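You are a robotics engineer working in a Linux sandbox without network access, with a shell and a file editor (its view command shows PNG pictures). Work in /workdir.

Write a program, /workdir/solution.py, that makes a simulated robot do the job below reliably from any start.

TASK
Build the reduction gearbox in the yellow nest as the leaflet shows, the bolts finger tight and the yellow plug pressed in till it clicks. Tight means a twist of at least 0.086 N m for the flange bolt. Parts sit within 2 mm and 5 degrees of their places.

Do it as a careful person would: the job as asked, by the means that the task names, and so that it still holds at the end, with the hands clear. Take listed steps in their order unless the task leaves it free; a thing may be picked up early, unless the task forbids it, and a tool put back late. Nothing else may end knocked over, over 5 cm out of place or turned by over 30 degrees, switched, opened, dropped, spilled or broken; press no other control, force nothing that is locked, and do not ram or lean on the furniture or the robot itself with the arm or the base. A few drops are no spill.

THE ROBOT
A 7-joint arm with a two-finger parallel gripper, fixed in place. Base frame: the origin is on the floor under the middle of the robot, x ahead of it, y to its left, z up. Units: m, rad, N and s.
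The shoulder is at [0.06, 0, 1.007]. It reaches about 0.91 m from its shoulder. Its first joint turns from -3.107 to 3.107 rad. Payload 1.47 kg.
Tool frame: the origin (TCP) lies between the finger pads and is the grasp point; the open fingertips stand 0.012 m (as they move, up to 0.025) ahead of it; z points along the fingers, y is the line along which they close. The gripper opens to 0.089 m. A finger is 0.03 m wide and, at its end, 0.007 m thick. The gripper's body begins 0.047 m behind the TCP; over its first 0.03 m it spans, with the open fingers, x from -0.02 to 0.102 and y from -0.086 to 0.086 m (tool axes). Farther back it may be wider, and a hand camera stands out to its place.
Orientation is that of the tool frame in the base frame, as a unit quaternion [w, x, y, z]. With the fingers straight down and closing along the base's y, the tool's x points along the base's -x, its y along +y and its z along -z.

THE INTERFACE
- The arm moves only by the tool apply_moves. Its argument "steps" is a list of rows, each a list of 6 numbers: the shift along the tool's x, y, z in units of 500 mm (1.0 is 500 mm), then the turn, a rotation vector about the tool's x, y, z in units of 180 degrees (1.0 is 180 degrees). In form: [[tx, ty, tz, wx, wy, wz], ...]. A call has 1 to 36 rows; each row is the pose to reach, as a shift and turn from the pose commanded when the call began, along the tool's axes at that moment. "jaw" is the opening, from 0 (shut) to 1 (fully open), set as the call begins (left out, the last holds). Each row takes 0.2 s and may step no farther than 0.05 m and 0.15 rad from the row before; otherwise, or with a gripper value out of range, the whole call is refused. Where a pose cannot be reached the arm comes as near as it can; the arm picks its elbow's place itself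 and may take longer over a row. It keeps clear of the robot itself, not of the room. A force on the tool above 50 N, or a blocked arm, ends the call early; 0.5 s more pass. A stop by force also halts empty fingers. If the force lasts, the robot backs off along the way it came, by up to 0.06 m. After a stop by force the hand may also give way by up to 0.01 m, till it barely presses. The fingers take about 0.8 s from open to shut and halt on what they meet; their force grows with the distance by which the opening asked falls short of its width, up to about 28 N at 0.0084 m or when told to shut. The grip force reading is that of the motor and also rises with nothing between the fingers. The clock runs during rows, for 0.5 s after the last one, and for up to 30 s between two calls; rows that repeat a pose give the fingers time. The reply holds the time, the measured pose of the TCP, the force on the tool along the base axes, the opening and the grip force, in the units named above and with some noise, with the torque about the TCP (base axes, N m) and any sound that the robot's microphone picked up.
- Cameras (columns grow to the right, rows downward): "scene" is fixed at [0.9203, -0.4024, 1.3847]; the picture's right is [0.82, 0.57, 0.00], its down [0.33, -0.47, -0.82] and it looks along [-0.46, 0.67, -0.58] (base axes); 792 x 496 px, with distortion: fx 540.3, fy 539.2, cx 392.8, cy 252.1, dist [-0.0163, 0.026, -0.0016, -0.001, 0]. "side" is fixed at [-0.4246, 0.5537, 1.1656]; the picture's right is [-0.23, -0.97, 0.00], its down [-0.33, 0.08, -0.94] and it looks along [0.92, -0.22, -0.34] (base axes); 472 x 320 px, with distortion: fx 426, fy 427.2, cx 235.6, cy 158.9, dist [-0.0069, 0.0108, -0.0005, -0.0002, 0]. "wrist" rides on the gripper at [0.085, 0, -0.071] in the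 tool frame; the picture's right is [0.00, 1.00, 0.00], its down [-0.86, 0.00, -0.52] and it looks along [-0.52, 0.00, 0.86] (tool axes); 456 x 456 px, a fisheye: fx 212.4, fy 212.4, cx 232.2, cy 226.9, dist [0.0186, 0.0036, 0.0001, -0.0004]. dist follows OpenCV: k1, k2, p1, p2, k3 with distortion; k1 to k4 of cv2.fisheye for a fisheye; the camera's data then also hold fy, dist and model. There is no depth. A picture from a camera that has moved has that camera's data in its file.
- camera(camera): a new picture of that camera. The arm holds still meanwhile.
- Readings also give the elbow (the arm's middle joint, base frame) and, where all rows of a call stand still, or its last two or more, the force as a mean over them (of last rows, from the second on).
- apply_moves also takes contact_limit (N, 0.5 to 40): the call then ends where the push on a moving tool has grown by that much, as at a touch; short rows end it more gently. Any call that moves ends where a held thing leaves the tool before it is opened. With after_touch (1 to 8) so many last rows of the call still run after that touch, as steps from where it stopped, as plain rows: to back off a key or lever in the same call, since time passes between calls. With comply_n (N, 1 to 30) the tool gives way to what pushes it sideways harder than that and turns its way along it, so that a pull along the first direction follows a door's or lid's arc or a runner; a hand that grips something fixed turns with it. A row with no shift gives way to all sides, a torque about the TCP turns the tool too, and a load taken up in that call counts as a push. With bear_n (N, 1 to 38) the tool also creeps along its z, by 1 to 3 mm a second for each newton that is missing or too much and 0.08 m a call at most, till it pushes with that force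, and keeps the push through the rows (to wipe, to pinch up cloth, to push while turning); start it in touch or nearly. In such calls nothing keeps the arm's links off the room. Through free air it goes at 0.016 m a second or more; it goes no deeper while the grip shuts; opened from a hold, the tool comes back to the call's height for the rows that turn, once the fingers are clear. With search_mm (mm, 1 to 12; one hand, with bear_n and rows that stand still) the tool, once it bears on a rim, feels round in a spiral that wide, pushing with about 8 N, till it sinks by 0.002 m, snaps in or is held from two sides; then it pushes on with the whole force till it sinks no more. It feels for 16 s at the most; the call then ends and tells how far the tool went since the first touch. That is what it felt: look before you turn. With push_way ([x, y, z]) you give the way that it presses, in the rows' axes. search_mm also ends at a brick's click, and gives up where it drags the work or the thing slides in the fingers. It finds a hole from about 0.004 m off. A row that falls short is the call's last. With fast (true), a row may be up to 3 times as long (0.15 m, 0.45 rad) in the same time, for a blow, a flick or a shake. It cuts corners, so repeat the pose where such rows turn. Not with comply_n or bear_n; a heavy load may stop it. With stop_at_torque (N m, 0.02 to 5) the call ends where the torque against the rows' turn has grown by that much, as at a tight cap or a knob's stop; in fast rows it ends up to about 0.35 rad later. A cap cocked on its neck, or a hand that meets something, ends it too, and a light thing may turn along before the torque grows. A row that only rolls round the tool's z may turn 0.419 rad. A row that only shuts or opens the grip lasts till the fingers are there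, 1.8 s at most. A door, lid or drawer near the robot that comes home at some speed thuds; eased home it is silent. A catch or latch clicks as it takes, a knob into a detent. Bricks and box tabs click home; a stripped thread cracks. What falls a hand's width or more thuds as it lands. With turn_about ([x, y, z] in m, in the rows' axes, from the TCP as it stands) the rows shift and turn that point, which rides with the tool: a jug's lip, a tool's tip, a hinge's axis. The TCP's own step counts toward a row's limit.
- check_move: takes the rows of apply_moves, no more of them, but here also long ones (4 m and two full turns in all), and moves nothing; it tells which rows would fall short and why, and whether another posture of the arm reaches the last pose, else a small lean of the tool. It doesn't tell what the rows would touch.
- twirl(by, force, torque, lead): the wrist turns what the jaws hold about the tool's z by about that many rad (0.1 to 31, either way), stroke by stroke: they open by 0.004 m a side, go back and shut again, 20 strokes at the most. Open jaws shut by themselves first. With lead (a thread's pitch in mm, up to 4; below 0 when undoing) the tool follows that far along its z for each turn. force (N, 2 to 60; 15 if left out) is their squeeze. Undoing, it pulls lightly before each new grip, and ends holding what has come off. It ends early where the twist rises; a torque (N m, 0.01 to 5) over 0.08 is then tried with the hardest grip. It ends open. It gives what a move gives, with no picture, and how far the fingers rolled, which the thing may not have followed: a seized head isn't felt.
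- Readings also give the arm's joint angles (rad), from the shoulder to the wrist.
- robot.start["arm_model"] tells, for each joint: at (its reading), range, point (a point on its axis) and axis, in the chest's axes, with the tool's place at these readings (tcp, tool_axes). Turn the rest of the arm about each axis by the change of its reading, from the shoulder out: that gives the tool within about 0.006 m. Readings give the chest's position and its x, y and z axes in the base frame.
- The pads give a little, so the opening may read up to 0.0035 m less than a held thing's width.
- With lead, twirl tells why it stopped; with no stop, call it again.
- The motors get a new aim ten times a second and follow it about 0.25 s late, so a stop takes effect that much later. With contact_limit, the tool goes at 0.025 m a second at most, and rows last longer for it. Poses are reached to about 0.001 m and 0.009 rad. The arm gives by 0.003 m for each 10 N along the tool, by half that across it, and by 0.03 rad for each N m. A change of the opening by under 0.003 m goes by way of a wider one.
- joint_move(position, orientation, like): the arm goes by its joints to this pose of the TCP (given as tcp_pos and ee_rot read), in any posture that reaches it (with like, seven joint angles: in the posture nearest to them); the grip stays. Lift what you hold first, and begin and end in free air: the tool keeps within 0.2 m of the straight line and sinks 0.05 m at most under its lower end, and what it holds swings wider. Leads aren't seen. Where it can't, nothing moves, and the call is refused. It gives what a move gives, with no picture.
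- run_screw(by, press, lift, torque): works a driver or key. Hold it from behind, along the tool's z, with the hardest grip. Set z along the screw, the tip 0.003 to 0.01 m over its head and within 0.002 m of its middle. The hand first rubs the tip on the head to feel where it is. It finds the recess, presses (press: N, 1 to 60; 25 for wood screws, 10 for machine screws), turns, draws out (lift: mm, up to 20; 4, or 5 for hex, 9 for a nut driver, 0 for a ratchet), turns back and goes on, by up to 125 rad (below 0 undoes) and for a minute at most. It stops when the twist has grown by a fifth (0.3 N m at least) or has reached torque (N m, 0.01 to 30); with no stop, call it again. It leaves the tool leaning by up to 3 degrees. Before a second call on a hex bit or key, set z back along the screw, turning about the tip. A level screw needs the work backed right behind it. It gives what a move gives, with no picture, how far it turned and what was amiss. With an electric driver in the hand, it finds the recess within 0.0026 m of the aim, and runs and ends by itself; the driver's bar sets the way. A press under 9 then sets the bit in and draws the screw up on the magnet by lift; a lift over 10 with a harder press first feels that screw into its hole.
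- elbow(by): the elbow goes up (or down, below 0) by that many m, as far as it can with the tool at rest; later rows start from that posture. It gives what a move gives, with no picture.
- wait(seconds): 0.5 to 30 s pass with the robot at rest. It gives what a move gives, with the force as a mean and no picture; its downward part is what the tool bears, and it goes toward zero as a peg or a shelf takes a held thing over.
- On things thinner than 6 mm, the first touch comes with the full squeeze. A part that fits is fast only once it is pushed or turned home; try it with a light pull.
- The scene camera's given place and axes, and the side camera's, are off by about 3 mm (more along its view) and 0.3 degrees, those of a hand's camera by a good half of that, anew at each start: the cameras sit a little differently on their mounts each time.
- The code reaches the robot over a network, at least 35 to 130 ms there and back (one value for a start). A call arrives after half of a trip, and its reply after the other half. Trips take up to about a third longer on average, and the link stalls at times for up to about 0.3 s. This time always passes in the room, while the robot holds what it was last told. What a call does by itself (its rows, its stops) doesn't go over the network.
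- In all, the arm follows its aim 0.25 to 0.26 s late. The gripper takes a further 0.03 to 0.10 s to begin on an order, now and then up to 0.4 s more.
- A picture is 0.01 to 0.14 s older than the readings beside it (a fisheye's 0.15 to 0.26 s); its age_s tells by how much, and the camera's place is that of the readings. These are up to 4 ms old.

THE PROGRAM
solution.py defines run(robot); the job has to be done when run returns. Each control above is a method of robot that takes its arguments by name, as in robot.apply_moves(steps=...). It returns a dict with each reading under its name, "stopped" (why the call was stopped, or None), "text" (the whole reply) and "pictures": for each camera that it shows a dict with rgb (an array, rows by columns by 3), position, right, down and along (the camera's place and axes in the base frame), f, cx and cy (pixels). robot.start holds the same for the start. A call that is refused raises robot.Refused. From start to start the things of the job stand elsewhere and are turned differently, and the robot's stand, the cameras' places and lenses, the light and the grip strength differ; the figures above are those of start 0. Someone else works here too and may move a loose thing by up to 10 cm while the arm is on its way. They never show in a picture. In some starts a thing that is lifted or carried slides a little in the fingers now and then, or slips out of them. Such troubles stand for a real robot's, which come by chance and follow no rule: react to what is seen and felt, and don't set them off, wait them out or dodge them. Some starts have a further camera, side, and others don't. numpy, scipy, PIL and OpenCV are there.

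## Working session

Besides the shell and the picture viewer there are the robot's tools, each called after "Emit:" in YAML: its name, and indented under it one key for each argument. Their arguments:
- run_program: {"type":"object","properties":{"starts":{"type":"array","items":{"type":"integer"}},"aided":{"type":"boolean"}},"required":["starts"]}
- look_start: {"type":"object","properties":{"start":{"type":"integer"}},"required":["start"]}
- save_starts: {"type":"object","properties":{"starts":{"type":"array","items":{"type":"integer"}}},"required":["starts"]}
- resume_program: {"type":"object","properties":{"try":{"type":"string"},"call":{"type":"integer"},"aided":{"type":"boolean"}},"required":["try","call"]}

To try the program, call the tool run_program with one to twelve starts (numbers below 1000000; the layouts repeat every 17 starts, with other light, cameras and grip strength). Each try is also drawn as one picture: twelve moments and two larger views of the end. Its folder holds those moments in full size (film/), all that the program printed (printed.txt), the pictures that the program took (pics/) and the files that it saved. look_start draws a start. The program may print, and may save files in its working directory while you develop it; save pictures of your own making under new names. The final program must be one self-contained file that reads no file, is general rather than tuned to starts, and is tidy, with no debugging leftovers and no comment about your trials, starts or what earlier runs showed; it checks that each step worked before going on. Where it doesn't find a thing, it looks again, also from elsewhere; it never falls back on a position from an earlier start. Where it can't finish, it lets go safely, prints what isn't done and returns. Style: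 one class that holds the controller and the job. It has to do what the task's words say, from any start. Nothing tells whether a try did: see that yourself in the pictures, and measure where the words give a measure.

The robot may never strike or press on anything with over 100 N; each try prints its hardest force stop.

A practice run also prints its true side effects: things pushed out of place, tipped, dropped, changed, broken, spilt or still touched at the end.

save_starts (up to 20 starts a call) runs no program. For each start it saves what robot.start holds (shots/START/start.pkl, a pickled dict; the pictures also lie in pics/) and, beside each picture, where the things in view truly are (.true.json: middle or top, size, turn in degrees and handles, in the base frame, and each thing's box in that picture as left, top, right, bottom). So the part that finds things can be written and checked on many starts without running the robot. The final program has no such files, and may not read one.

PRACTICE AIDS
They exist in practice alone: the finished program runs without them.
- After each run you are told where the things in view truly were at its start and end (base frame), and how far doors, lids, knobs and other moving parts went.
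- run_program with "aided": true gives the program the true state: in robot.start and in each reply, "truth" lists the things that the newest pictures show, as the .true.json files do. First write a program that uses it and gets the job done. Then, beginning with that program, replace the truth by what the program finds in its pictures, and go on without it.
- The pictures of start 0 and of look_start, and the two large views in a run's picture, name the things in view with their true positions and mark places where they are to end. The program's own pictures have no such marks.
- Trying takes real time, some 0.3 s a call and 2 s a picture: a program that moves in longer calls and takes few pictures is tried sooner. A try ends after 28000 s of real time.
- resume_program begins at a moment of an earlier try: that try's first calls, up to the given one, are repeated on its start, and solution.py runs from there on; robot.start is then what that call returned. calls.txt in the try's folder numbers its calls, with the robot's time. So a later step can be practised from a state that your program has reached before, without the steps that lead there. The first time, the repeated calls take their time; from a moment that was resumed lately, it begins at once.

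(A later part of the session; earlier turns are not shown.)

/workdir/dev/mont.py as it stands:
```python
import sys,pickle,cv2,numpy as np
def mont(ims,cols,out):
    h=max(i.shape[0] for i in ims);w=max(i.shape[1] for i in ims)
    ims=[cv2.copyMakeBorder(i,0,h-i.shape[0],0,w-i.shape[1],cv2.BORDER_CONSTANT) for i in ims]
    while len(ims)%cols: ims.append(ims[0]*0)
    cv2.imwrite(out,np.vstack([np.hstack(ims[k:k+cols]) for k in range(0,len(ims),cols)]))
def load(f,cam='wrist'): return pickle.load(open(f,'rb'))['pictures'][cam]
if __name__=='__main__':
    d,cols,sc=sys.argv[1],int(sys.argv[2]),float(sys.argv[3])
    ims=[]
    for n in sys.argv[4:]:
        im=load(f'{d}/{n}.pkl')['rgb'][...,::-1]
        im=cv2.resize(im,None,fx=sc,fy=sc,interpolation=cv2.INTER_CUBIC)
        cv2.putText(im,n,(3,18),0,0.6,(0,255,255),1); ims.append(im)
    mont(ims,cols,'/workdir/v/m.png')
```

```bash
cd /workdir; cat src/d_arm.py src/e_planning.py
```

```text
# -------------------------------------------------------------------- the arm

WRIST, WRIST_OFFSET, REACH = 246.8, 76.0, 613.0
ROW_SHIFT, ROW_TURN = 44.0, 0.135         # the most that one row moves the tool


def facing(heading, lean=0.0):
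    """The tool pointing down with its camera looking along the heading; a lean lifts the camera's side."""
    return turned((0, 0, 0), heading) @ pose(rotvec=(0, np.pi + lean, 0))


def swing_and_heading(tool):
    """Splits the tool's orientation into a lean from straight down (a rotation vector) and a heading."""
    across = np.cross(-UP, tool[:3, 2])
    sine = np.linalg.norm(across)
    swing = across / (sine + 1e-9) * np.arctan2(sine, -tool[2, 2])
    return swing, bearing_of(-apply(pose(rotvec=-swing), tool[:3, 0]))


def pose_from(axes, metres):
    matrix = np.eye(4)
    matrix[:3] = np.column_stack([*axes, 1000 * np.array(metres)])
    return matrix


def arm_in(frame, start):
    """The arm's joints as seen from a frame that is given in the base frame."""
    model = start["arm_model"]
    chest = inverse(frame) @ pose_from(start["chest axes"], start["chest position"])
    axes, points = np.array(model["axis"]) @ chest[:3, :3].T, apply(chest, 1000 * np.array(model["point"]))
    return SimpleNamespace(axes=axes / np.linalg.norm(axes, axis=1, keepdims=True), points=points, shoulder=points[0],
                           tool=chest @ pose_from(model["tool_axes"], model["tcp"]), yaw=rotvec_of(chest)[2],
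                           at=np.array(model["at"]), limits=np.array(model["range"]))


def shoulder_to_wrist(arm, tools):
    return tools[..., :3, 3] - WRIST * tools[..., :3, 2] - arm.shoulder


def stretch(arm, tools):
    """How far the arm has to stretch for these poses of the tool."""
    span = shoulder_to_wrist(arm, tools)
    along = (span * tools[..., :3, 2]).sum(-1)
    return np.hypot(np.sqrt((span * span).sum(-1) - along ** 2) - WRIST_OFFSET, along)


def posture(arm, tool):
    """Joint angles for the pose with the elbow on top, and whether they reach it with room to spare."""
    azimuth = bearing_of(shoulder_to_wrist(arm, tool))
    angles = np.array([wrap(azimuth - arm.yaw), 0.4, 0, 1.6, 0, 1.1,
                       wrap(azimuth - swing_and_heading(tool)[1] + np.pi)])
    free = [0, 1, 3, 4, 5, 6]
    for _ in range(30):
        motion, axes, points = np.eye(4), [], []
        for axis, point, change in zip(arm.axes, arm.points, angles - arm.at):
            axes.append(motion[:3, :3] @ axis)
            points.append(apply(motion, point))
            turn = pose(rotvec=axis * change)
            motion = motion @ pose(point - apply(turn, point)) @ turn
        reached = motion @ arm.tool
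        error = np.r_[tool[:3, 3] - reached[:3, 3], 300 * rotvec_of(tool @ inverse(reached))]
        if np.linalg.norm(error) < 1:
            break
        jacobian = np.c_[np.cross(axes, reached[:3, 3] - points), 300 * np.array(axes)].T[:, free]
        change = np.linalg.solve(jacobian.T @ jacobian + 100 * np.eye(6), jacobian.T @ error)
        angles[free] += change * min(1, 0.4 / abs(change).max())
    angles[6] = wrap(angles[6])
    spare = np.minimum(angles - arm.limits[:, 0], arm.limits[:, 1] - angles)
    return angles, np.linalg.norm(error) < 1 and (spare > (0.1, 0.1, 0, 0.1, 0.3, 0.1, 0.3)).all() and angles[5] > 0.3


def line(start, goal, stride):
    """Rows from one pose to another, at most stride apart."""
    offset = inverse(start) @ goal
    shift, turn = offset[:3, 3], rotvec_of(offset)
    count = int(max(np.linalg.norm(shift) / stride, np.linalg.norm(turn) / ROW_TURN)) + 1
    return [start @ pose(shift * index / count, turn * index / count) for index in range(1, count + 1)]


# ------------------------------------------------------------ keeping clear

AREA = (-680, -260, 680, 360)
# A relief holds the height of the bench, a millimetre a cell, once for each of these margins round things.
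MARGINS = (0, 2, 4, 6, 10, 14)
FIXED_HEADROOM = (0, 1.5, 1.5, 1.5, 1.5, 16)
LOOSE_HEADROOM = (0, 2, 4, 6, 10, 16)


def widened(heights, headroom):
    return np.array([cv2.dilate(heights, disc(margin)) + extra for margin, extra in zip(MARGINS, headroom)], np.float32)


def bare_relief(stand):
    """The relief of the bench with its fixtures, the leaflet, the wall and the benches beside it."""
    x, y = np.meshgrid(np.arange(AREA[0], AREA[2]), np.arange(AREA[1], AREA[3]))
    beside = abs(x) - TABLE[2]
    heights = [support_height(x, y), inside(stand, x, y) * ((y - stand[1]) * LEAFLET_SLOPE + 5).clip(0, LEAFLET_TOP),
               60 * (beside > 80), 400 * (beside > 195), 2000 * (y > TABLE[3])]
    heights += [POST_TOP * (np.hypot(x - east, y - north) < 7) for east, north in POSTS]
    return widened(np.max(heights, 0).astype(np.float32), FIXED_HEADROOM)


def with_things(relief, things, headroom):
    """A copy of the relief with these things on it."""
    relief = relief.copy()
    for thing in things:
        if not hasattr(thing, "patch"):
            span = int(np.hypot(radius_of(thing.kind), length_of(thing.kind) / 2)) + MARGINS[-1] + 2
            east, north = np.round(thing.centre[:2]).astype(int) - AREA[:2]
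            cells = np.s_[max(north - span, 0):north + span, max(east - span, 0):east + span]
            rows, columns = (index[cells] for index in np.indices(relief.shape[1:], sparse=False, dtype=np.int16))
            above = np.array([*thing.centre[:2], 1e5])
            sight = np.column_stack([columns.ravel() + AREA[0], rows.ravel() + AREA[1], 0 * rows.ravel()]) - above
            sight /= np.linalg.norm(sight, axis=1, keepdims=True)
            tops = above[2] + sight[:, 2] * distance_to(thing, above, sight)[0]
            thing.patch = cells, widened(tops.clip(-100).reshape(rows.shape).astype(np.float32), 0 * np.array(MARGINS))
        cells, patch = thing.patch
        for level, extra in enumerate(headroom):
            np.maximum(relief[level][cells], patch[level] + extra, out=relief[level][cells])
    return relief


def sunk(levels, frames, points):
    """For each level of a relief and each frame, how deep the frame's points lie under the surface."""
    frames = np.asarray(frames, np.float32)
    x, y, z = np.moveaxis(frames[:, :3, :3] @ np.asarray(points, np.float32).T + frames[:, :3, 3:], 1, 0)
    rows, columns = levels.shape[1:]
    cells = (y - AREA[1] + 0.5).astype(np.int32).clip(0, rows - 1) * columns \
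        + (x - AREA[0] + 0.5).astype(np.int32).clip(0, columns - 1)
    return np.array([(level.ravel()[cells] - z).max(1) for level in levels])


def room(relief, frames, points):
    """For each frame, how many of the margins round things its points stay out of."""
    return (sunk(relief[1:-1], frames, points) <= 0).sum(0)


@lru_cache(None)
def hand_points(*widths):
    """Points all over the hand, with its fingers at each of these openings."""
    points = []
    for box in BODY_BOXES + [box for width in widths for box in finger_boxes(width)]:
        spacing = 12 if box[5] <= -170 else 8 if box[5] < -45 else 5
        ends = np.reshape(box, (3, 2))
        grid = np.stack(np.meshgrid(*[np.linspace(low, high, int((high - low) / spacing) + 2) for low, high in ends]), -1)
        points.append(grid[((grid == ends[:, 0]) | (grid == ends[:, 1])).any(-1)])
    return np.vstack([np.vstack(points), np.vstack(points) * (1, -1, 1)])


def route(relief, start, goal, turn, points, lowest):
    """Rows that take the tool over everything, from above the start to the goal or to a safe height above it.

    The way is straight, or round the front of the leaflet if that keeps it lower.
    """
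    (swing, heading), (goal_swing, _) = swing_and_heading(start), swing_and_heading(goal)
    rotation = abs(turn) + np.linalg.norm(goal_swing - swing)

    def tools_at(keys):
        return [pose((x, y, z), swing + done * (goal_swing - swing)) @ facing(heading + done * turn)
                for x, y, z, done in keys]

    def resampled(keys, share):
        change = np.diff(keys, axis=0)
        rows = np.maximum(np.linalg.norm(change[:, :3], axis=1) / ROW_SHIFT, change[:, 3] * rotation / ROW_TURN)
        rows = np.r_[0, np.cumsum(rows + 1e-6)]
        marks = np.linspace(0, rows[-1], int(rows[-1] / share) + 2)
        return np.column_stack([np.interp(marks, rows, column) for column in keys.T])

    (x0, y0), (x1, y1) = start[:2, 3], goal[:2, 3]
    ways = []
    for corners in ([], [(x0, min(y0, 0), 0, 0), (x1, min(y1, 0), 0, 1)]):
        keys = resampled(np.array([(x0, y0, 0, 0), *corners, (x1, y1, 0, 1)]), 0.3)
        needed = sunk(relief[-1:], tools_at(keys), points)[0]
        hover = max(needed[-1], goal[2, 3])
        needed = maximum_filter1d(np.r_[max(needed[0], start[2, 3]), needed[1:-1], hover], 5).clip(lowest)
        keys[:, 2] = np.minimum(np.maximum.accumulate(needed), np.maximum.accumulate(needed[::-1])[::-1])
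        ways.append((len(keys) + needed.max() / 2, len(corners), keys, hover))
    _, _, keys, hover = min(ways, key=lambda way: way[:2])
    across, end = tools_at(resampled(keys, 1.0)), raised(goal, hover - goal[2, 3])
    return line(start, across[0], 16) + across + across[-1:] + line(across[-1], end, 30)

# --------------------------------------------------------------- the leaflet


def step(name, kind, place, foot, tips, span=0, slack=0.0, spins=72):
    """One step of the leaflet: the part's foot goes to this place and height in the case.

    tips is how far above its foot the fingertips have to stay, span the opening at which they
    can press on its top, slack how far short of its seat they may have to let go of it, and
    spins in how many ways it may be turned.
    """
    return SimpleNamespace(name=name, kind=kind, seat=pose((*place, foot)), tips=tips, span=span, slack=slack,
                           spins=spins)


INPUT, MIDDLE, DRIVE = (-37.5, 0), (0, 0), (37.5, 0)
STEPS = [step("the case", "case", MIDDLE, 0, 3, span=54),
         *[step("a lower bearing", "bearing", place, 14, 8, slack=6.0, spins=2) for place in (INPUT, MIDDLE, DRIVE)],
         step("the drive shaft", "drive shaft", DRIVE, 14, 22),
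         step("the drive shaft's gear", "gear", DRIVE, 29, 6, span=22),
         step("the spacer", "spacer", DRIVE, 41, 5, span=17),
         step("the layshaft", "layshaft", MIDDLE, 14, 30),
         step("the layshaft's gear", "gear", MIDDLE, 45, 3, span=22),
         step("the input shaft", "input shaft", INPUT, 14, 46),
         *[step("an upper bearing", "bearing", place, foot, 3, span=18)
           for place, foot in ((DRIVE, 59), (MIDDLE, 59), (INPUT, 60))],
         *[step("a dowel", "dowel", place, 14, 14) for place in DOWEL_HOLES],
         step("the cover", "cover", MIDDLE, 26, 14),
         *[step("a bolt", "bolt", place, 25.2, 57) for place in BOLT_HOLES],
         step("the plug", "plug", MIDDLE, 74, 8)]

# ------------------------------------------------------------ planning a move

MAX_LEAN = np.radians(66)
LEANS = np.radians([0, *(sign * angle for sign in (1, -1)
                         for angle in (10, *range(20, 66, 5), 80, 90, 100, 115, 125, 135, 145))])
# Where the pads bear on a casting (x, y, z) and how wide it is there, the best first.
CASTING_GRIPS = {"case": [(18, 7.7, 18, 83.5), (18, 7.7, 23, 83.5)], "cover": [(12, 0, 34, 67), (20, 0, 34, 67)]}
REVERSIBLE = ("bearing", "gear", "spacer", "dowel")
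ROOM_WORTH = np.array([-np.inf, 0, 5, 7.5, 9])


@lru_cache(None)
def body_points(kind):
    return surface_points(kind, 8.0 if kind in CASTINGS else 3.0)[0]


def round_holds(kind, lean):
    """Holds on a round part at one lean of the tool to its axis; see holds_on."""
    length = length_of(kind)
    level = np.arange(0.5, length + 0.2)
    _, _, radius, bottom, top, _ = SHAPES[kind].T
    profile = (radius * ((level[:, None] >= bottom - 0.2) & (level[:, None] <= top + 0.2))).max(1)
    chord = np.array([0, -0.5, 0.5, -0.85, 0.85])[:, None]
    east, up = (grid.ravel() for grid in np.meshgrid(np.arange(-18, 18.1, 1.5),
                                                     np.arange(-14, length + 14, 1 if length < 30 else 2)))
    sideways, upward = chord * profile - east[:, None, None], level - up[:, None, None]
    across = upward * np.sin(lean) - sideways * np.cos(lean)
    behind = upward * np.cos(lean) + sideways * np.sin(lean)
    half = (profile * np.sqrt(1 - chord ** 2) * ((abs(across) < PAD + 1.5) & (behind > -1.5))).max((1, 2))
    bearing = (abs(across[:, 0]) < PAD - 1.5) & (behind[:, 0] > 0) & (behind[:, 0] < 40) & (profile > half[:, None] - 0.35)
    contact = bearing.sum(1)
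    offset = (across[:, 0] * bearing).sum(1) / contact.clip(1)
    height = (level * bearing).sum(1) / contact.clip(1)
    quality = contact.clip(0, 10) - 0.25 * abs(offset) - 0.04 * abs(height - 0.65 * length)
    usable = (contact >= 3) & ((behind * (abs(across) < 42)).max((1, 2)) < 66)
    variant = np.round(offset / (3 if abs(np.sin(2 * lean)) < 0.1 else 8))
    return np.column_stack([0 * up + lean, 0 * up, variant, east, 0 * up, up, 2 * half, contact, quality])[usable]


@lru_cache(None)
def holds_on(kind):
    """The ways to hold a part, in its own frame.

    Each has the fingertips' pose, the width held, the length of the contact and a quality.
    Holds of one family differ only a little.
    """
    if kind in CASTINGS:
        table = np.array([(lean, spin, rank, *(grip[:3] + 8 * facing(spin, lean)[:3, 2]), grip[3], 10, 10 - rank)
                          for rank, grip in enumerate(CASTING_GRIPS[kind])
                          for lean in LEANS[abs(LEANS) < 0.75] for spin in (0, np.pi)])
    else:
        table = np.vstack([round_holds(kind, lean) for lean in LEANS])
    lean, spin, _, _, _, _, width, contact, quality = table.T
    tips = np.tile(np.eye(4), (len(table), 1, 1))
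    tips[:, :3, :3], tips[:, :3, 3] = Rotation.from_euler("ZY", np.c_[spin, np.pi + lean]).as_matrix(), table[:, 3:6]
    family = np.unique(table[:, :3], axis=0, return_inverse=True)[1].ravel()
    return SimpleNamespace(tips=tips, width=width, contact=contact, quality=quality, family=family)


def ranked_holds(kind, ends, least_contact):
    """The best hold of each family that keeps the fingertips above the floor at both ends of a move."""
    holds = holds_on(kind)
    worth = np.where(holds.contact >= least_contact, holds.quality, -np.inf)
    for places, floor in ends:
        up, base = places[:2, 2, :3].T, places[:2, 2, 3]
        lean = np.arccos((-holds.tips[:, :3, 2] @ up).clip(-1, 1))
        lowest = base + holds.tips[:, :3, 3] @ up - PAD * abs(holds.tips[:, :3, 0] @ up)
        lean = np.where((lowest > floor - 0.01) & (lean < MAX_LEAN), lean, np.inf).min(1)
        worth = worth - 1.0 * (lean > 0.05) - 3 * lean
    order = np.argsort(-worth)[:np.isfinite(worth).sum()]
    widest = 0 if kind in CASTINGS else 2 * radius_of(kind) + 5
    for index in order[np.sort(np.unique(holds.family[order], return_index=True)[1])]:
        width = round(holds.width[index])
        yield SimpleNamespace(tool=holds.tips[index] @ pose((0, 0, -fingertip(width))), width=width, worth=worth[index],
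                              approach=min(max(width + 10, widest), OPEN), release=min(max(width + 7, widest), OPEN))


def end_for_end(kind, place):
    return place @ pose((0, 0, length_of(kind)), (0, np.pi, 0))


def spun(place, count):
    return np.array([place @ turned((0, 0, 0), 2 * np.pi * index / count) for index in range(count)])


def alike(kind, place, count=72):
    """The poses in which the part looks the same as at this one and has its y axis level."""
    if kind in CASTINGS:
        return place[None]
    if abs(place[2, 2]) > 0.95:
        return spun(place, count)
    places = spun(place @ turned((0, 0, 0), bearing_of(place[2])), 2)
    return np.array([*places, *(end_for_end(kind, other) for other in places if kind in REVERSIBLE)])


def best_place(site, relief, places, tool, widths, slack=0.0):
    """Of these poses of a part, the one that suits the hand best, and its worth; None if none will do."""
    tools = places @ tool
    span = shoulder_to_wrist(site.arm, tools)
    strain = np.maximum(stretch(site.arm, tools), stretch(site.arm, raised(tools, 100)) - 4) - REACH
    able = (tools[:, 2, 2] < -np.cos(MAX_LEAN)) & (np.hypot(*span[:, :2].T) > 230) & (strain < 13)
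    if not able.any():
        return None
    places, tools, span = places[able], tools[able], span[able]
    twist = wrap(bearing_of(span.T) - bearing_of(tools[:, :2, 1].T) - np.pi / 2)
    worth = ROOM_WORTH[room(relief, raised(tools, slack), hand_points(*widths))] \
        - 0.5 * abs(twist) - (abs(twist) > 2.3) - 0.6 * strain[able].clip(0)
    for failed in site.failed:
        worth -= 4 * (np.linalg.norm((tools - failed)[:, :2] * (40, 40, 40, 1), axis=(1, 2)) < 20)
    while np.isfinite(worth.max()):
        index = worth.argmax()
        if posture(site.arm, tools[index])[1]:
            return places[index], worth[index]
        worth[(abs(wrap(twist - twist[index])) < 0.15) & (np.linalg.norm(span - span[index], axis=1) < 150)] = -np.inf
    return None


def covers(upper, lower):
    """Whether one thing rests on the other or hangs over it."""
    if upper.centre[2] <= lower.centre[2] or np.linalg.norm(upper.centre - lower.centre) > 130:
        return False
    above = lower.centre + 1e5 * UP
    sight = apply(lower.pose, body_points(lower.kind)) - above
    distance = np.linalg.norm(sight, axis=1)
    return (distance_to(upper, above, sight / distance[:, None])[0] < distance - 3).any()


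def plan(site, thing, others, targets, tips=1.5, slack=0.0, least_contact=3):
    """The best way to pick the thing up and hold it at one of the target poses, or None."""
    if not len(targets) or any(covers(other, thing) for other in others):
        return None
    relief, starts = with_things(site.relief, others, LOOSE_HEADROOM), alike(thing.kind, thing.pose)
    foot = apply(targets[0], body_points(thing.kind))[:, 2].min() if targets[0, 2, 2] < 0.95 else targets[0, 2, 3]
    best = None
    for hold in ranked_holds(thing.kind, [(starts, support_height(*thing.centre[:2]) + 1.5), (targets, foot + tips)],
                             least_contact):
        if best and best.pick_worth > hold.worth + ROOM_WORTH[-1] - 1.5:
            break
        start = best_place(site, relief, starts, hold.tool, (hold.approach, hold.width))
        target = start and best_place(site, relief, targets, hold.tool, (hold.release, hold.width), slack)
        if target and (not best or hold.worth + start[1] + target[1] / 2 > best.worth):
            best = SimpleNamespace(thing=thing, hold=hold, start=start[0], target=target[0],
                                   pick_worth=hold.worth + start[1], worth=hold.worth + start[1] + target[1] / 2)
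    return best


def plan_step(site, thing, others, todo, seat):
    """A move that takes the thing straight to its seat. Of lying parts, only bolts go that way."""
    if thing.tilt > 0.3 and thing.kind != "bolt":
        return None
    move = plan(site, thing, others, alike(thing.kind, seat, todo.spins), todo.tips, todo.slack)
    if move and abs(move.hold.tool[2, 2]) < 0.999:
        move = plan(site, thing, others, alike(thing.kind, seat, todo.spins), todo.tips, todo.slack, least_contact=6)
    return move


def free_spots(site, things, thing, radius):
    """Roomy places on the table within easy reach, the best first."""
    x, y = np.meshgrid(np.arange(AREA[0], AREA[2]), np.arange(AREA[1], AREA[3]))
    bare = (with_things(site.relief[:1], things, (0,))[0] < 1) & inside(TABLE, x, y, -15)
    spare = cv2.distanceTransform(bare.astype(np.uint8), cv2.DIST_L2, 5)[::10, ::10] - radius
    x, y = x[::10, ::10], y[::10, ::10]
    away = np.hypot(x - site.arm.shoulder[0], y - site.arm.shoulder[1])
    worth = spare.clip(None, 45) - 0.02 * (np.hypot(x, y) + np.hypot(x - thing.centre[0], y - thing.centre[1])
                                           + 2 * abs(away - 460))
    worth[(spare < 12) | (away < 320) | (away > 660)] = -np.inf
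    spots = []
    while len(spots) < 8 and np.isfinite(worth.max()):
        spots.append(np.array([x.flat[worth.argmax()], y.flat[worth.argmax()], 0.0]))
        worth[np.hypot(x - spots[-1][0], y - spots[-1][1]) < 50] = -np.inf
    return spots


def standing_at(spots):
    return np.array([place for spot in spots for place in spun(pose(spot), 36)])


def plan_parking(site, thing, others, obstacles):
    """A move that stands the thing on a free spot, or else lays it so that it can be stood up next."""
    spots = free_spots(site, others + [thing] * int(thing.tilt < 0.3), thing, radius_of(thing.kind))
    move = plan(site, thing, obstacles, standing_at(spots[:2])) or plan(site, thing, obstacles, standing_at(spots[2:]))
    if move or thing.tilt < 0.3 or thing.kind not in ON_ITS_SIDE:
        return move
    lying = [part(thing.kind, turned(spot, bearing_of(site.arm.shoulder - spot) + yaw) @ on_its_side(thing.kind))
             for spot in free_spots(site, others, thing, extent_of(thing.kind)) for yaw in (0, -0.6, 0.6, -1.2, 1.2)]
    sequels = filter(None, (plan(site, laid, others, standing_at([laid.centre * (1, 1, 0)])) for laid in lying))
    moves = (plan(site, thing, obstacles, alike(thing.kind, sequel.thing.pose))
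             for sequel in sorted(sequels, key=lambda sequel: -sequel.worth))
    return next(filter(None, moves), None)


def in_the_way(site, move, others):
    """Those of the other things that hinder a move."""
    tools, empty = np.array([move.start, move.target]) @ move.hold.tool, np.full_like(site.relief, -100)
    points = hand_points(move.hold.approach, move.hold.width)
    return [other for other in others if covers(other, move.thing)
            or room(with_things(empty, [other], LOOSE_HEADROOM), tools, points).min() < 2]


def next_move(site, loose, todo, seat):
    """The move to make next for a step of the leaflet, and whether it is the one to the seat.

    The nest is cleared first. A part that can't go straight to its seat is stood on a free
    spot, and things that hinder it are put aside.
    """
    def parking(thing):
        others = apart_from(loose, thing)
        return plan_parking(site, thing, others, others)

    def making_way(move):
        return next(filter(None, map(parking, in_the_way(site, move, apart_from(loose, move.thing)))), None)

    wanted = sorted((thing for thing in loose if thing.kind == todo.kind),
                    key=lambda thing: np.linalg.norm(thing.centre - site.arm.shoulder))
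    on_nest = [thing for thing in apart_from(loose, *wanted) if inside(NEST, *thing.centre[:2])]
    move = next(filter(None, map(parking, sorted(on_nest, key=lambda thing: -thing.centre[2]))), None)
    if move:
        return move, False
    moves = list(filter(None, (plan_step(site, thing, apart_from(loose, thing), todo, seat) for thing in wanted)))
    if moves:
        return max(moves, key=lambda move: move.worth + 5 * inside(NEST, *move.thing.centre[:2])), True
    for thing in wanted:
        unhindered = plan_step(site, thing, [], todo, seat)
        move = unhindered and making_way(unhindered) or parking(thing)
        if not move:
            unhindered = plan_parking(site, thing, apart_from(loose, thing), [])
            move = unhindered and making_way(unhindered)
        if move:
            return move, False
    return None, False
```

```bash
cd /workdir; cat src/c_vision.py; cat dev/ds.py
```

```text
# --------------------------------------------------------------- seeing parts

TABLE_TINT = np.array([-0.18, -0.15])     # log(red / green) and log(blue / green) of the table
FIXTURES = [SimpleNamespace(pose=np.eye(4), shape=np.array([(*cylinder, HOLE)], np.float32)) for cylinder in
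            posts(POSTS, 7.2, NEST_TOP, POST_TOP - 1) + posts([(155.5, 31), (368.5, 31)], 4.5, 21, PLATE_TOP)
            + posts([(317, 19)], 7, 21, PLATE_TOP) + [(x, y, radius + 0.5, z - 1, z) for x, y, z, radius in MARKS]]


def ramp(value, start, end):
    return ((value - start) / (end - start)).clip(0, 1)


def disc(radius):
    return cv2.getStructuringElement(cv2.MORPH_ELLIPSE, (2 * radius + 1,) * 2)


def covered_by(view, things, margin):
    """Mask of the pixels that the things cover, widened by a margin."""
    mask = np.zeros_like(view.mask)
    for thing in things:
        rows, columns, _, _, _ = silhouette(view, thing)
        mask[rows, columns] = 1
    return cv2.dilate(mask, disc(margin))


def find_leaflet(views):
    """The rectangle that the leaflet's stand takes up: where no view shows the green table."""
    step = 2.0
    x, y = np.meshgrid(np.arange(-400, 400, step), np.arange(50, 300, step))
    green = np.zeros(x.shape, np.float32)
    for view in views:
        pixels = project(view, np.dstack([x, y, 0 * x]))
        logs = np.log(sample(view.lens["rgb"], pixels) + 6.0)
        green = np.maximum(green, ramp(logs[..., 1] - logs[..., 0], 0.05, 0.11) * sample(view.mask, pixels))
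    border, width = 6, int(LEAFLET_WIDTH / step)
    pattern = np.ones((50, width + 2 * border), np.float32)
    pattern[border:, border:-border] = -1
    _, _, _, (column, row) = cv2.minMaxLoc(cv2.matchTemplate(green.astype(np.float32), pattern, cv2.TM_CCORR))
    left, front = float(x[0, column + border]), float(y[row + border, 0])
    return left - 4, front - 4, left + LEAFLET_WIDTH + 2, TABLE[3] + 5.0


def backgrounds(view, stand):
    """Masks of the plain surfaces (table, nest, plate and the two side tables) and of the nest's label."""
    directions = view.rays @ view.pose[:3, :3].T.astype(np.float32)
    slopes = directions[..., :2] / np.minimum(directions[..., 2:], -1e-3)
    east, north, above = (float(value) for value in view.pose[:3, 3])

    def within(rectangle, *heights):
        return np.any([inside(rectangle, east + slopes[..., 0] * (z - above), north + slopes[..., 1] * (z - above))
                       for z in map(float, heights)], 0)

    left, front, right, back = TABLE
    leaflet = np.any([within((stand[0], stand[1] + z / LEAFLET_SLOPE, *stand[2:]), z)
                      for z in np.arange(0, min(LEAFLET_TOP, above - 1), 12.0).tolist()], 0)
    plate = within(PLATE, *np.linspace(0, PLATE_TOP, 5))
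    nest = within(NEST, *np.linspace(0, NEST_TOP, 4))
    masks = [within(TABLE, 0) & ~plate & ~nest, within(NEST, NEST_TOP) & ~plate, within(PLATE, PLATE_TOP),
             within((left - 200, front, left - 7, back), 0), within((right + 7, front, right + 200, back), 0) & ~plate]
    return [cv2.erode((mask & ~leaflet).astype(np.uint8), disc(2)) > 0 for mask in masks], within(LABEL, NEST_TOP)


def add_cues(view, stand, known):
    """Rates each pixel, per colour, from -1 (plain surface) over 0 (can't tell) to 1 or more (a part)."""
    logs = np.log(cv2.GaussianBlur(view.lens["rgb"].astype(np.float32), (0, 0), 0.5) + 6)
    tint, light = logs[..., ::2] - logs[..., 1:2], logs.mean(2)
    usable = (view.mask > 0) & (covered_by(view, FIXTURES, 1) == 0)
    bare = usable & (covered_by(view, known, 2) == 0)
    odd, level, rated = np.zeros_like(light), np.zeros_like(light), np.zeros_like(usable)
    balance, table_light = np.zeros(2, np.float32), np.median(light[usable])
    surfaces, label = backgrounds(view, stand)
    for index, mask in enumerate(surfaces):
        if (mask & bare).sum() < 100:
            continue
        usual_tint, usual_light = np.median(tint[mask & bare], 0), np.median(light[mask & bare])
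        tolerance = 0.65 if index == 1 else 0.03 + 0.26 * np.linalg.norm(usual_tint)      # the nest glares
        odd[mask] = np.linalg.norm(tint[mask] - usual_tint, axis=1) / tolerance
        level[mask] = light[mask] - usual_light
        rated |= mask & usable
        if index == 0:
            balance, table_light = (usual_tint - TABLE_TINT).astype(np.float32), usual_light
    plain = (rated & bare & (odd < 0.6) & (abs(level) < 0.45)).astype(np.float32)
    level -= cv2.blur(level * plain, (41, 41)) / (cv2.blur(plain, (41, 41)) + 0.02)
    level[surfaces[2]] *= 1.8                                 # the plate is very even
    level[label], odd[label] = 0.7 * level[label].clip(None, 0), 0
    presence = (2 * ramp(np.sqrt(odd ** 2 + (level / 0.33) ** 2), 0.45, 1.45) - 1) * rated
    red, blue = np.moveaxis(tint - balance, 2, 0)
    dark, golden = ramp(np.minimum(level, light - table_light), -0.3, -0.8), ramp(blue, -0.22, -0.38)
    ruddy = ramp(red, 0.12, 0.24) * (1 - golden)
    steel = 1 - (0.9 * golden * (1 - dark) + 0.6 * ruddy) * ~surfaces[1]           # steel mirrors the nest
    likeness = [steel, 1.4 * dark - 0.1, 0.3 + 0.9 * golden, 1.6 * ramp(blue, -0.45, -0.85) - 0.1,
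                0.3 + 1.7 * ruddy, steel]
    view.cues = np.stack([np.where(presence > 0, presence * like, presence) for like in likeness]
                         + [0 * presence, presence]).astype(np.float32)


def without(view, things):
    """The view with all evidence of these things taken out."""
    keep = covered_by(view, things, 2) == 0
    if keep[view.mask > 0].all():
        return view
    return SimpleNamespace(**{**vars(view), "cues": view.cues * keep, "edges": view.edges * keep[..., None]})


def outline(view, thing, occluders):
    """The visible edges of the thing, as points and the short strokes that they stand for."""
    eye = apply(inverse(thing.pose), view.pose[:3, 3])
    spacing = 3.0 if thing.kind in CASTINGS else 2.0
    points, strokes, owners = [], [], []
    for index, (x, y, radius, bottom, top, _) in enumerate(thing.shape):
        around = ring(int(2 * np.pi * radius / spacing))
        for z in (bottom, top):
            points.append((x, y, z) + radius * around)
            strokes.append(spacing * np.cross(UP, around))
        towards = eye[:2] - (x, y)
        heights = np.arange(bottom + spacing / 2, top, spacing)[:, None]
        for side in (-1, 1):
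            angle = bearing_of(towards) + side * np.arccos(min(1, radius / np.hypot(*towards)))
            points.append((x + radius * np.cos(angle), y + radius * np.sin(angle), 0) + heights * UP)
            strokes.append(spacing * UP + 0 * heights)
        owners += [index] * (2 * len(around) + 2 * len(heights))
    points, strokes, owner = np.vstack(points), np.vstack(strokes), thing.shape[owners]
    x, y, radius, bottom, top, colour = thing.shape.T
    merged = (np.hypot(points[:, :1] - x, points[:, 1:2] - y) < radius - 0.05) & (owner[:, 5:] == colour) \
        & (points[:, 2:] >= bottom) & (points[:, 2:] <= top)
    points, strokes = apply(thing.pose, points[~merged.any(1)]), strokes[~merged.any(1)] @ thing.pose[:3, :3].T
    sight = points - view.pose[:3, 3]
    distance = np.linalg.norm(sight, axis=1)
    visible = sample(view.edges, project(view, points))[:, 2] > 0.99
    for other in [thing, *occluders]:
        visible &= distance_to(other, view.pose[:3, 3], sight / distance[:, None])[0] > distance - 0.8
    return points[visible], strokes[visible]


def nearest_views(views, point, count):
    """The views, so many at most, that show this point from closest."""
    showing = [view for view in views if sample(view.mask, project(view, point[None]))[0]
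               and (point - view.pose[:3, 3]) @ view.pose[:3, 2] > 0]
    return sorted(showing, key=lambda view: np.linalg.norm(view.pose[:3, 3] - point))[:count]


def probes_for(view, thing, occluders, coloured):
    """Points on the thing at which to ask the view for edges and for colour."""
    points, strokes = outline(view, thing, occluders)
    if len(points) < 3:
        return None
    lengths = np.hypot(*np.array(project(view, points + strokes / 2)) - project(view, points - strokes / 2))
    rows, columns, patch, colours, size = silhouette(view, thing, 300)
    rated = (view.cues[-1, rows, columns] != 0) & (colours != HOLE) if coloured else np.zeros(len(rows), bool)
    return SimpleNamespace(view=view, points=np.vstack([points, patch] if coloured else [points]).astype(np.float32),
                           normals=(edge_normals(view, points, strokes) * lengths[:, None]).astype(np.float32),
                           colours=colours, size=size, area=size * rated.sum(), edge=lengths.sum())


def evidence(probes, motions):
    """For each motion of the probed thing, how many pixels agree in colour and how many in edges."""
    area, edge = np.zeros(len(motions)), np.zeros(len(motions))
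    for probe in probes:
        view, count = probe.view, len(probe.normals)
        matrix = (inverse(view.pose) @ motions).astype(np.float32)
        local = matrix[:, :3, :3] @ probe.points.T + matrix[:, :3, 3:]
        u, v = distort(view.lens, local[:, 0], local[:, 1], local[:, 2])
        edge += sample(view.edges, (u[:, :count], v[:, :count]))[..., :2].reshape(len(u), -1) @ probe.normals.ravel()
        if len(probe.points) > count:
            rows, columns = view.mask.shape
            pixels = u[:, count:], v[:, count:].clip(0, rows - 1) + rows * probe.colours
            area += probe.size * sample(view.cues.reshape(-1, columns), pixels).sum(1)
    return area, edge


def fit(views, thing, spread, axes=None, occluders=(), colour_weight=1.0, trials=60, passes=2):
    """Moves the thing to where the views show it best.

    spread is how far it may be off, as a shift along and a turn about each of the axes.
    The result carries a score, and how well colour and edges agree (1 is fully).
    """
    random = np.random.default_rng(0)
    spread = np.array(spread, float)
    for _ in range(passes):
        probes = list(filter(None, (probes_for(view, thing, occluders, colour_weight > 0) for view in views)))
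        pivot = np.eye(4) if axes is None else axes.copy()
        pivot[:3, 3] = thing.centre
        best, deviation = np.zeros(6), spread
        for _ in range(5):
            steps = best + deviation * random.standard_normal((trials, 6)) * (np.arange(trials) > 0)[:, None]
            motions = np.tile(np.eye(4), (trials, 1, 1))
            motions[:, :3, :3], motions[:, :3, 3] = Rotation.from_rotvec(steps[:, 3:]).as_matrix(), steps[:, :3]
            motions = pivot @ motions @ inverse(pivot)
            area, edge = evidence(probes, motions)
            order = np.argsort(-colour_weight * area - 2 * edge, kind="stable")
            best = steps[order[0]]
            deviation = 0.2 * deviation + 0.8 * np.sqrt(((steps[order[1:7]] - best) ** 2).mean(0))
        thing, spread = moved(thing, motions[order[0]]), spread / 3
    thing.area, thing.edge = sum(probe.area for probe in probes) + 1e-6, sum(probe.edge for probe in probes) + 1e-6
    thing.colour, thing.edges = area[order[0]] / thing.area, edge[order[0]] / thing.edge
    thing.score = colour_weight * thing.area * (thing.colour - 0.25) + 2 * thing.edge * (thing.edges - 0.15)
    return thing


def surface_points(kind, spacing):
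    """Points all over a part, with their colours."""
    points, colours = [], []
    for x, y, radius, bottom, top, colour in SHAPES[kind]:
        for z in np.linspace(bottom, top, int((top - bottom) / spacing) + 2):
            for circle in np.arange(radius, 0, -spacing) if z in (bottom, top) else [radius]:
                points.append((x, y, z) + circle * ring(max(3, int(2 * np.pi * circle / spacing))))
                colours += [colour] * len(points[-1])
    return np.vstack(points), np.array(colours)


def resting_poses(kind):
    """The ways a part may rest at the origin of a level surface."""
    if kind in CASTINGS:
        return [turned((0, 0, 0), yaw) for yaw in np.radians(np.arange(0, 360, 10))]
    poses = [np.eye(4)]
    if kind == "drive shaft":
        poses.append(pose((0, 0, -11.7)))                     # in its hole in the plate
    if kind.endswith("shaft"):
        poses.append(pose((0, 0, 12)))                        # on top of a flat part
    if kind in ("plug", "bolt"):
        poses.append(pose((0, 0, length_of(kind)), (np.pi, 0, 0)))
    if kind in ON_ITS_SIDE:
        poses += [turned((0, 0, 0), yaw) @ on_its_side(kind) for yaw in np.radians(np.arange(0, 360, 15))]
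    return poses


def templates(kind):
    """Resting poses, with points inside the part in each, their colours, and its volume."""
    random = np.random.default_rng(0)
    x, y, radius, bottom, top, colour = SHAPES[kind].T
    low, high = np.array([(x - radius).min(), (y - radius).min(), 0]), \
        np.array([(x + radius).max(), (y + radius).max(), top.max()])
    points = random.uniform(low, high, (1500, 3))
    within = (np.hypot(points[:, :1] - x, points[:, 1:2] - y) < radius) & (points[:, 2:] > bottom) \
        & (points[:, 2:] < top)
    colours = colour[(within * np.arange(len(x))).argmax(1)].astype(int)
    solid = np.flatnonzero(within.any(1) & (colours != HOLE))
    chosen = solid[:120 if kind in CASTINGS else 60]
    poses = resting_poses(kind)
    return poses, np.array([apply(place, points[chosen]) for place in poses]), colours[chosen], \
        np.prod(high - low) * len(solid) / len(points)


TEMPLATES = {kind: templates(kind) for kind in SHAPES}


def occupancy(views, points, channels):
    """How strongly the views agree that these points lie inside something, for each channel of cues."""
    total, weight = 0.0, 0.5
    for view in views:
        pixels = project(view, points)
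        nearness = np.minimum(2, 280.0 ** 2 / ((points - view.pose[:3, 3].astype(np.float32)) ** 2).sum(-1))
        cues = np.stack([sample(view.cues[channel], pixels) for channel in [-1, *channels]])
        total = total + nearness * (cues[1:] + 0.5 * cues[1:].clip(None, 0))
        weight = weight + nearness * abs(cues[0])
    return total / weight


def guesses(views, spot, kinds, step):
    """For each kind, its likeliest upright and other resting poses that would cover the spot."""
    rise = 5.0
    span = int(max(map(extent_of, kinds), default=0) * 2 / step) + 8
    line = np.arange(-span, span + 1) * step
    z, y, x = np.meshgrid(np.arange(2.5, 100, rise), line + spot[1], line + spot[0], indexing="ij")
    volume = occupancy(views, np.stack([x, y, z], -1).astype(np.float32), [*range(RED + 1)])[[*range(RED + 1), STEEL]]
    found = []
    for kind in kinds:
        poses, points, colours, size = TEMPLATES[kind]
        near = int(extent_of(kind) / step) + 2
        rows, columns = np.mgrid[-near:near + 1, -near:near + 1].reshape(2, -1)
        seeds = np.column_stack([spot[0] + columns * step, spot[1] + rows * step, 0 * rows])
        seeds[:, 2] = support_height(seeds[:, 0], seeds[:, 1])
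        rated = []
        for place, inner in zip(poses, points):
            cells = np.round(inner[:, :2] / step).astype(int)
            covering = np.ones((2 * span + 1,) * 2, np.uint8)
            covering[span - cells[:, 1], span - cells[:, 0]] = 0
            covering = cv2.distanceTransform(covering, cv2.DIST_L2, 3)[span + rows, span + columns] * step < 10
            layers = ((seeds[covering, 2:] + inner[:, 2]) / rise).astype(int).clip(0, len(z) - 1)
            means = volume[colours, layers, span + rows[covering, None] + cells[:, 1],
                           span + columns[covering, None] + cells[:, 0]].mean(1)
            east, north, _ = seeds[covering][means >= means.max() - 0.02].mean(0)
            thing = part(kind, pose((east, north, support_height(east, north))) @ place)
            thing.score = size * means.max().clip(0) ** 2
            if means.max() > 0.12:
                rated.append(thing)
        distinct = []
        for thing in sorted(rated, key=lambda thing: (thing.tilt > 0.1, -thing.score)):
            if all(np.linalg.norm(rotvec_of(inverse(thing.pose) @ other.pose)) > 0.8
                   or thing.tilt + other.tilt < 0.1 and kind not in CASTINGS for other in distinct) \
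                    and sum(other.tilt > 0.1 or kind in CASTINGS for other in distinct) < 2 + (kind in CASTINGS):
                distinct.append(thing)
        found += distinct
    return found


def freedom(thing, shift):
    """How a resting part may be off from where it was thought to be."""
    upright = abs(thing.pose[2, 2]) > 0.9 and thing.kind not in CASTINGS
    return shift, shift, 0, 0, 0, 0 if upright else 1.5 * shift / extent_of(thing.kind)


def unexplained(views):
    """A map of the bench that is high where something stands on it, with its x and y."""
    x, y = np.meshgrid(np.arange(TABLE[0] - 60, TABLE[2] + 60, 3.0), np.arange(TABLE[1], TABLE[3], 3.0))
    points = np.array([np.dstack([x, y, support_height(x, y) + z]) for z in (6, 17)], np.float32)
    strength = cv2.GaussianBlur(occupancy(views, points, [-1])[0].max(0).clip(0), (0, 0), 2.0)
    return (strength + cv2.GaussianBlur(strength, (0, 0), 6.0)) * np.where(abs(x) > TABLE[2] + 15, 0.25, 1), x, y


def merit(thing):
    return thing.edges + 0.3 * min(thing.colour, 1)


def identify(views, spot, kinds):
    """The part that best explains what the views show at the spot, or None."""
    rivals = guesses(views, spot, [kind for kind in kinds if kind in CASTINGS], 6.0) \
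        + guesses(views, spot, [kind for kind in kinds if kind not in CASTINGS], 3.0)
    rivals.sort(key=lambda thing: -thing.score * (3 if thing.tilt < 0.1 else 1))
    for count, shown, shift in ((10, 3, 2.5), (3, 5, 1.0)):
        rivals = [fit(views[:shown], thing, freedom(thing, shift), passes=1) for thing in rivals[:count]]
        rivals.sort(key=lambda thing: -thing.score)
    if not rivals or rivals[0].score < 200:
        return None
    best = rivals[0]
    if best.edges < 0.4:                                      # it may lean on something
        leaning = fit(views, best, (2, 2, 2, 0.1, 0.1, 0.05), trials=200)
        best = leaning if leaning.score > 1.15 * best.score else best
    return best if best.colour > 0.3 and merit(best) > 0.38 else None


def detect(views, known, wanted):
    """Finds loose parts, at most as many of each kind as wanted, beside the known ones."""
    def short_of(things):
        return [kind for kind in wanted if sum(thing.kind == kind for thing in things) < wanted[kind]]

    found = []
    for any_number in (True, False):
        bare, barren = [without(view, known + found) for view in views], []
        strength, x, y = unexplained(bare)
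        while short_of(found) and len(barren) < 12:
            for spot in barren:
                strength[np.hypot(x - spot[0], y - spot[1]) < 16] = 0
            peak = strength.argmax()
            if strength.flat[peak] < 0.1:
                break
            spot = np.array([x.flat[peak], y.flat[peak], 10])
            near = nearest_views(bare, spot, 5)
            kinds = [kind for kind in wanted if kind in short_of(found)
                     or any_number and wanted[kind] and kind not in CASTINGS]
            thing = identify(near, spot, kinds) if near else None
            if thing is None:
                barren.append(spot)
                continue
            found.append(thing)
            bare = [without(view, [thing]) for view in bare]
            strength, x, y = unexplained(bare)
        found = [thing for kind in wanted for thing in
                 sorted((thing for thing in found if thing.kind == kind), key=merit, reverse=True)[:wanted[kind]]]
        if not short_of(found):
            break
    return found
import sys,pickle,json,glob,time,os; sys.path.insert(0,'/workdir/dev')
from gb import *
from mont import mont
np.set_printoptions(suppress=True,precision=2,linewidth=170)
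def truths(i):
    T={}
    for f in glob.glob(f'/workdir/shots/{i}/pics/*.true.json'):
        for t in json.load(open(f))['things']: T[(t['name'],tuple(t['centre']))]=t
    return list(T.values())
def tool_of(tcp,q):
    M=np.eye(4); M[:3,:3]=Rotation.from_quat([*q[1:],q[0]]).as_matrix(); M[:3,3]=np.array(tcp)*1e3; return M
def survey(i,fresh=False):
    S=pickle.load(open(f'/workdir/data/survey{i}.pkl','rb'))['views']; rays=fisheye_rays(S[0]); f=f'/workdir/data/cal{i}.pkl'
    if fresh or not os.path.exists(f):
        F=find_nest(pickle.load(open(f'/workdir/shots/{i}/start.pkl','rb'))['pictures']['scene'])
        V=[make_view(p,inverse(F)@tool_of(p['tcp'],p['quat']),OPEN,CAMERA_MOUNT,rays) for p in S]
        t=time.time(); d,m,n=calibrate(V,CAMERA_MOUNT); F=F@d; e=inverse(CAMERA_MOUNT)@m
        print(i,'n',n,'shift',d[:3,3],'frame',F[:3,3],np.degrees(rotvec_of(F)[2]).round(2),'mount',e[:3,3],rotvec_of(e)*1e3,round(time.time()-t,1))
        pickle.dump((F,m),open(f,'wb'))
    F,m=pickle.load(open(f,'rb'))
    return F,m,[make_view(p,inverse(F)@tool_of(p['tcp'],p['quat']),OPEN,m,rays) for p in S]
def lab(im,s): cv2.putText(im,s,(3,16),0,0.5,(0,255,255),1); return im
def bgr(v): return np.ascontiguousarray(v.lens['rgb'][...,::-1])
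if __name__=='__main__':
    print(CAMERA_MOUNT)
    for i in range(17): F,m,V=survey(i,True)
    im=bgr(V[5]); im[V[5].mask==0]//=2; im[V[5].mask==0,2]+=60
    mont([im,cv2.cvtColor((np.hypot(V[5].edges[...,0],V[5].edges[...,1])*255).astype(np.uint8),cv2.COLOR_GRAY2BGR)],2,'v/m.png')
NAMES={'lower reducer case':'case','reducer cover':'cover','sealed ball bearing':'bearing','splined input shaft':'input shaft','short layshaft':'layshaft','plain drive shaft':'drive shaft','reducer gear':'gear','brass spacer tube':'spacer','black dowel':'dowel'}
def true_things(T,F):
    out=[]
    for t in T:
        k=NAMES.get(t['name'])
        if not k: continue
        c=apply(inverse(F),np.array(t['centre'])*1e3); yaw=np.radians(t['yaw'])-rotvec_of(F)[2]
        P=turned(c,yaw if k in CASTINGS else 0)@pose((0,0,-length_of(k)/2))
        th=part(k,P); th.true_tilt=t.get('tilt',0); th.c=c; out.append(th)
    return out
def crop(v,c,things=(),half=50,size=300,occ=()):
    """zoomed crop round point c with outlines"""
    u,w=project(v,np.array([c])); d=np.linalg.norm(c-v.pose[:3,3]); h=half*212/d; s=size/2/h
    A=np.array([[s,0,size/2-s*u[0]],[0,s,size/2-s*w[0]]],np.float32); im=cv2.warpAffine(bgr(v),A,(size,size),flags=cv2.INTER_CUBIC)
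    for k,th in enumerate(things):
        p,_=outline(v,th,occ)
        if len(p):
            for a,b in zip(*project(v,p)): cv2.circle(im,(int((s*a+A[0,2])*8),int((s*b+A[1,2])*8)),6,[(0,0,255),(255,255,0),(255,0,255)][k%3],-1,cv2.LINE_AA,3)
    return im
```

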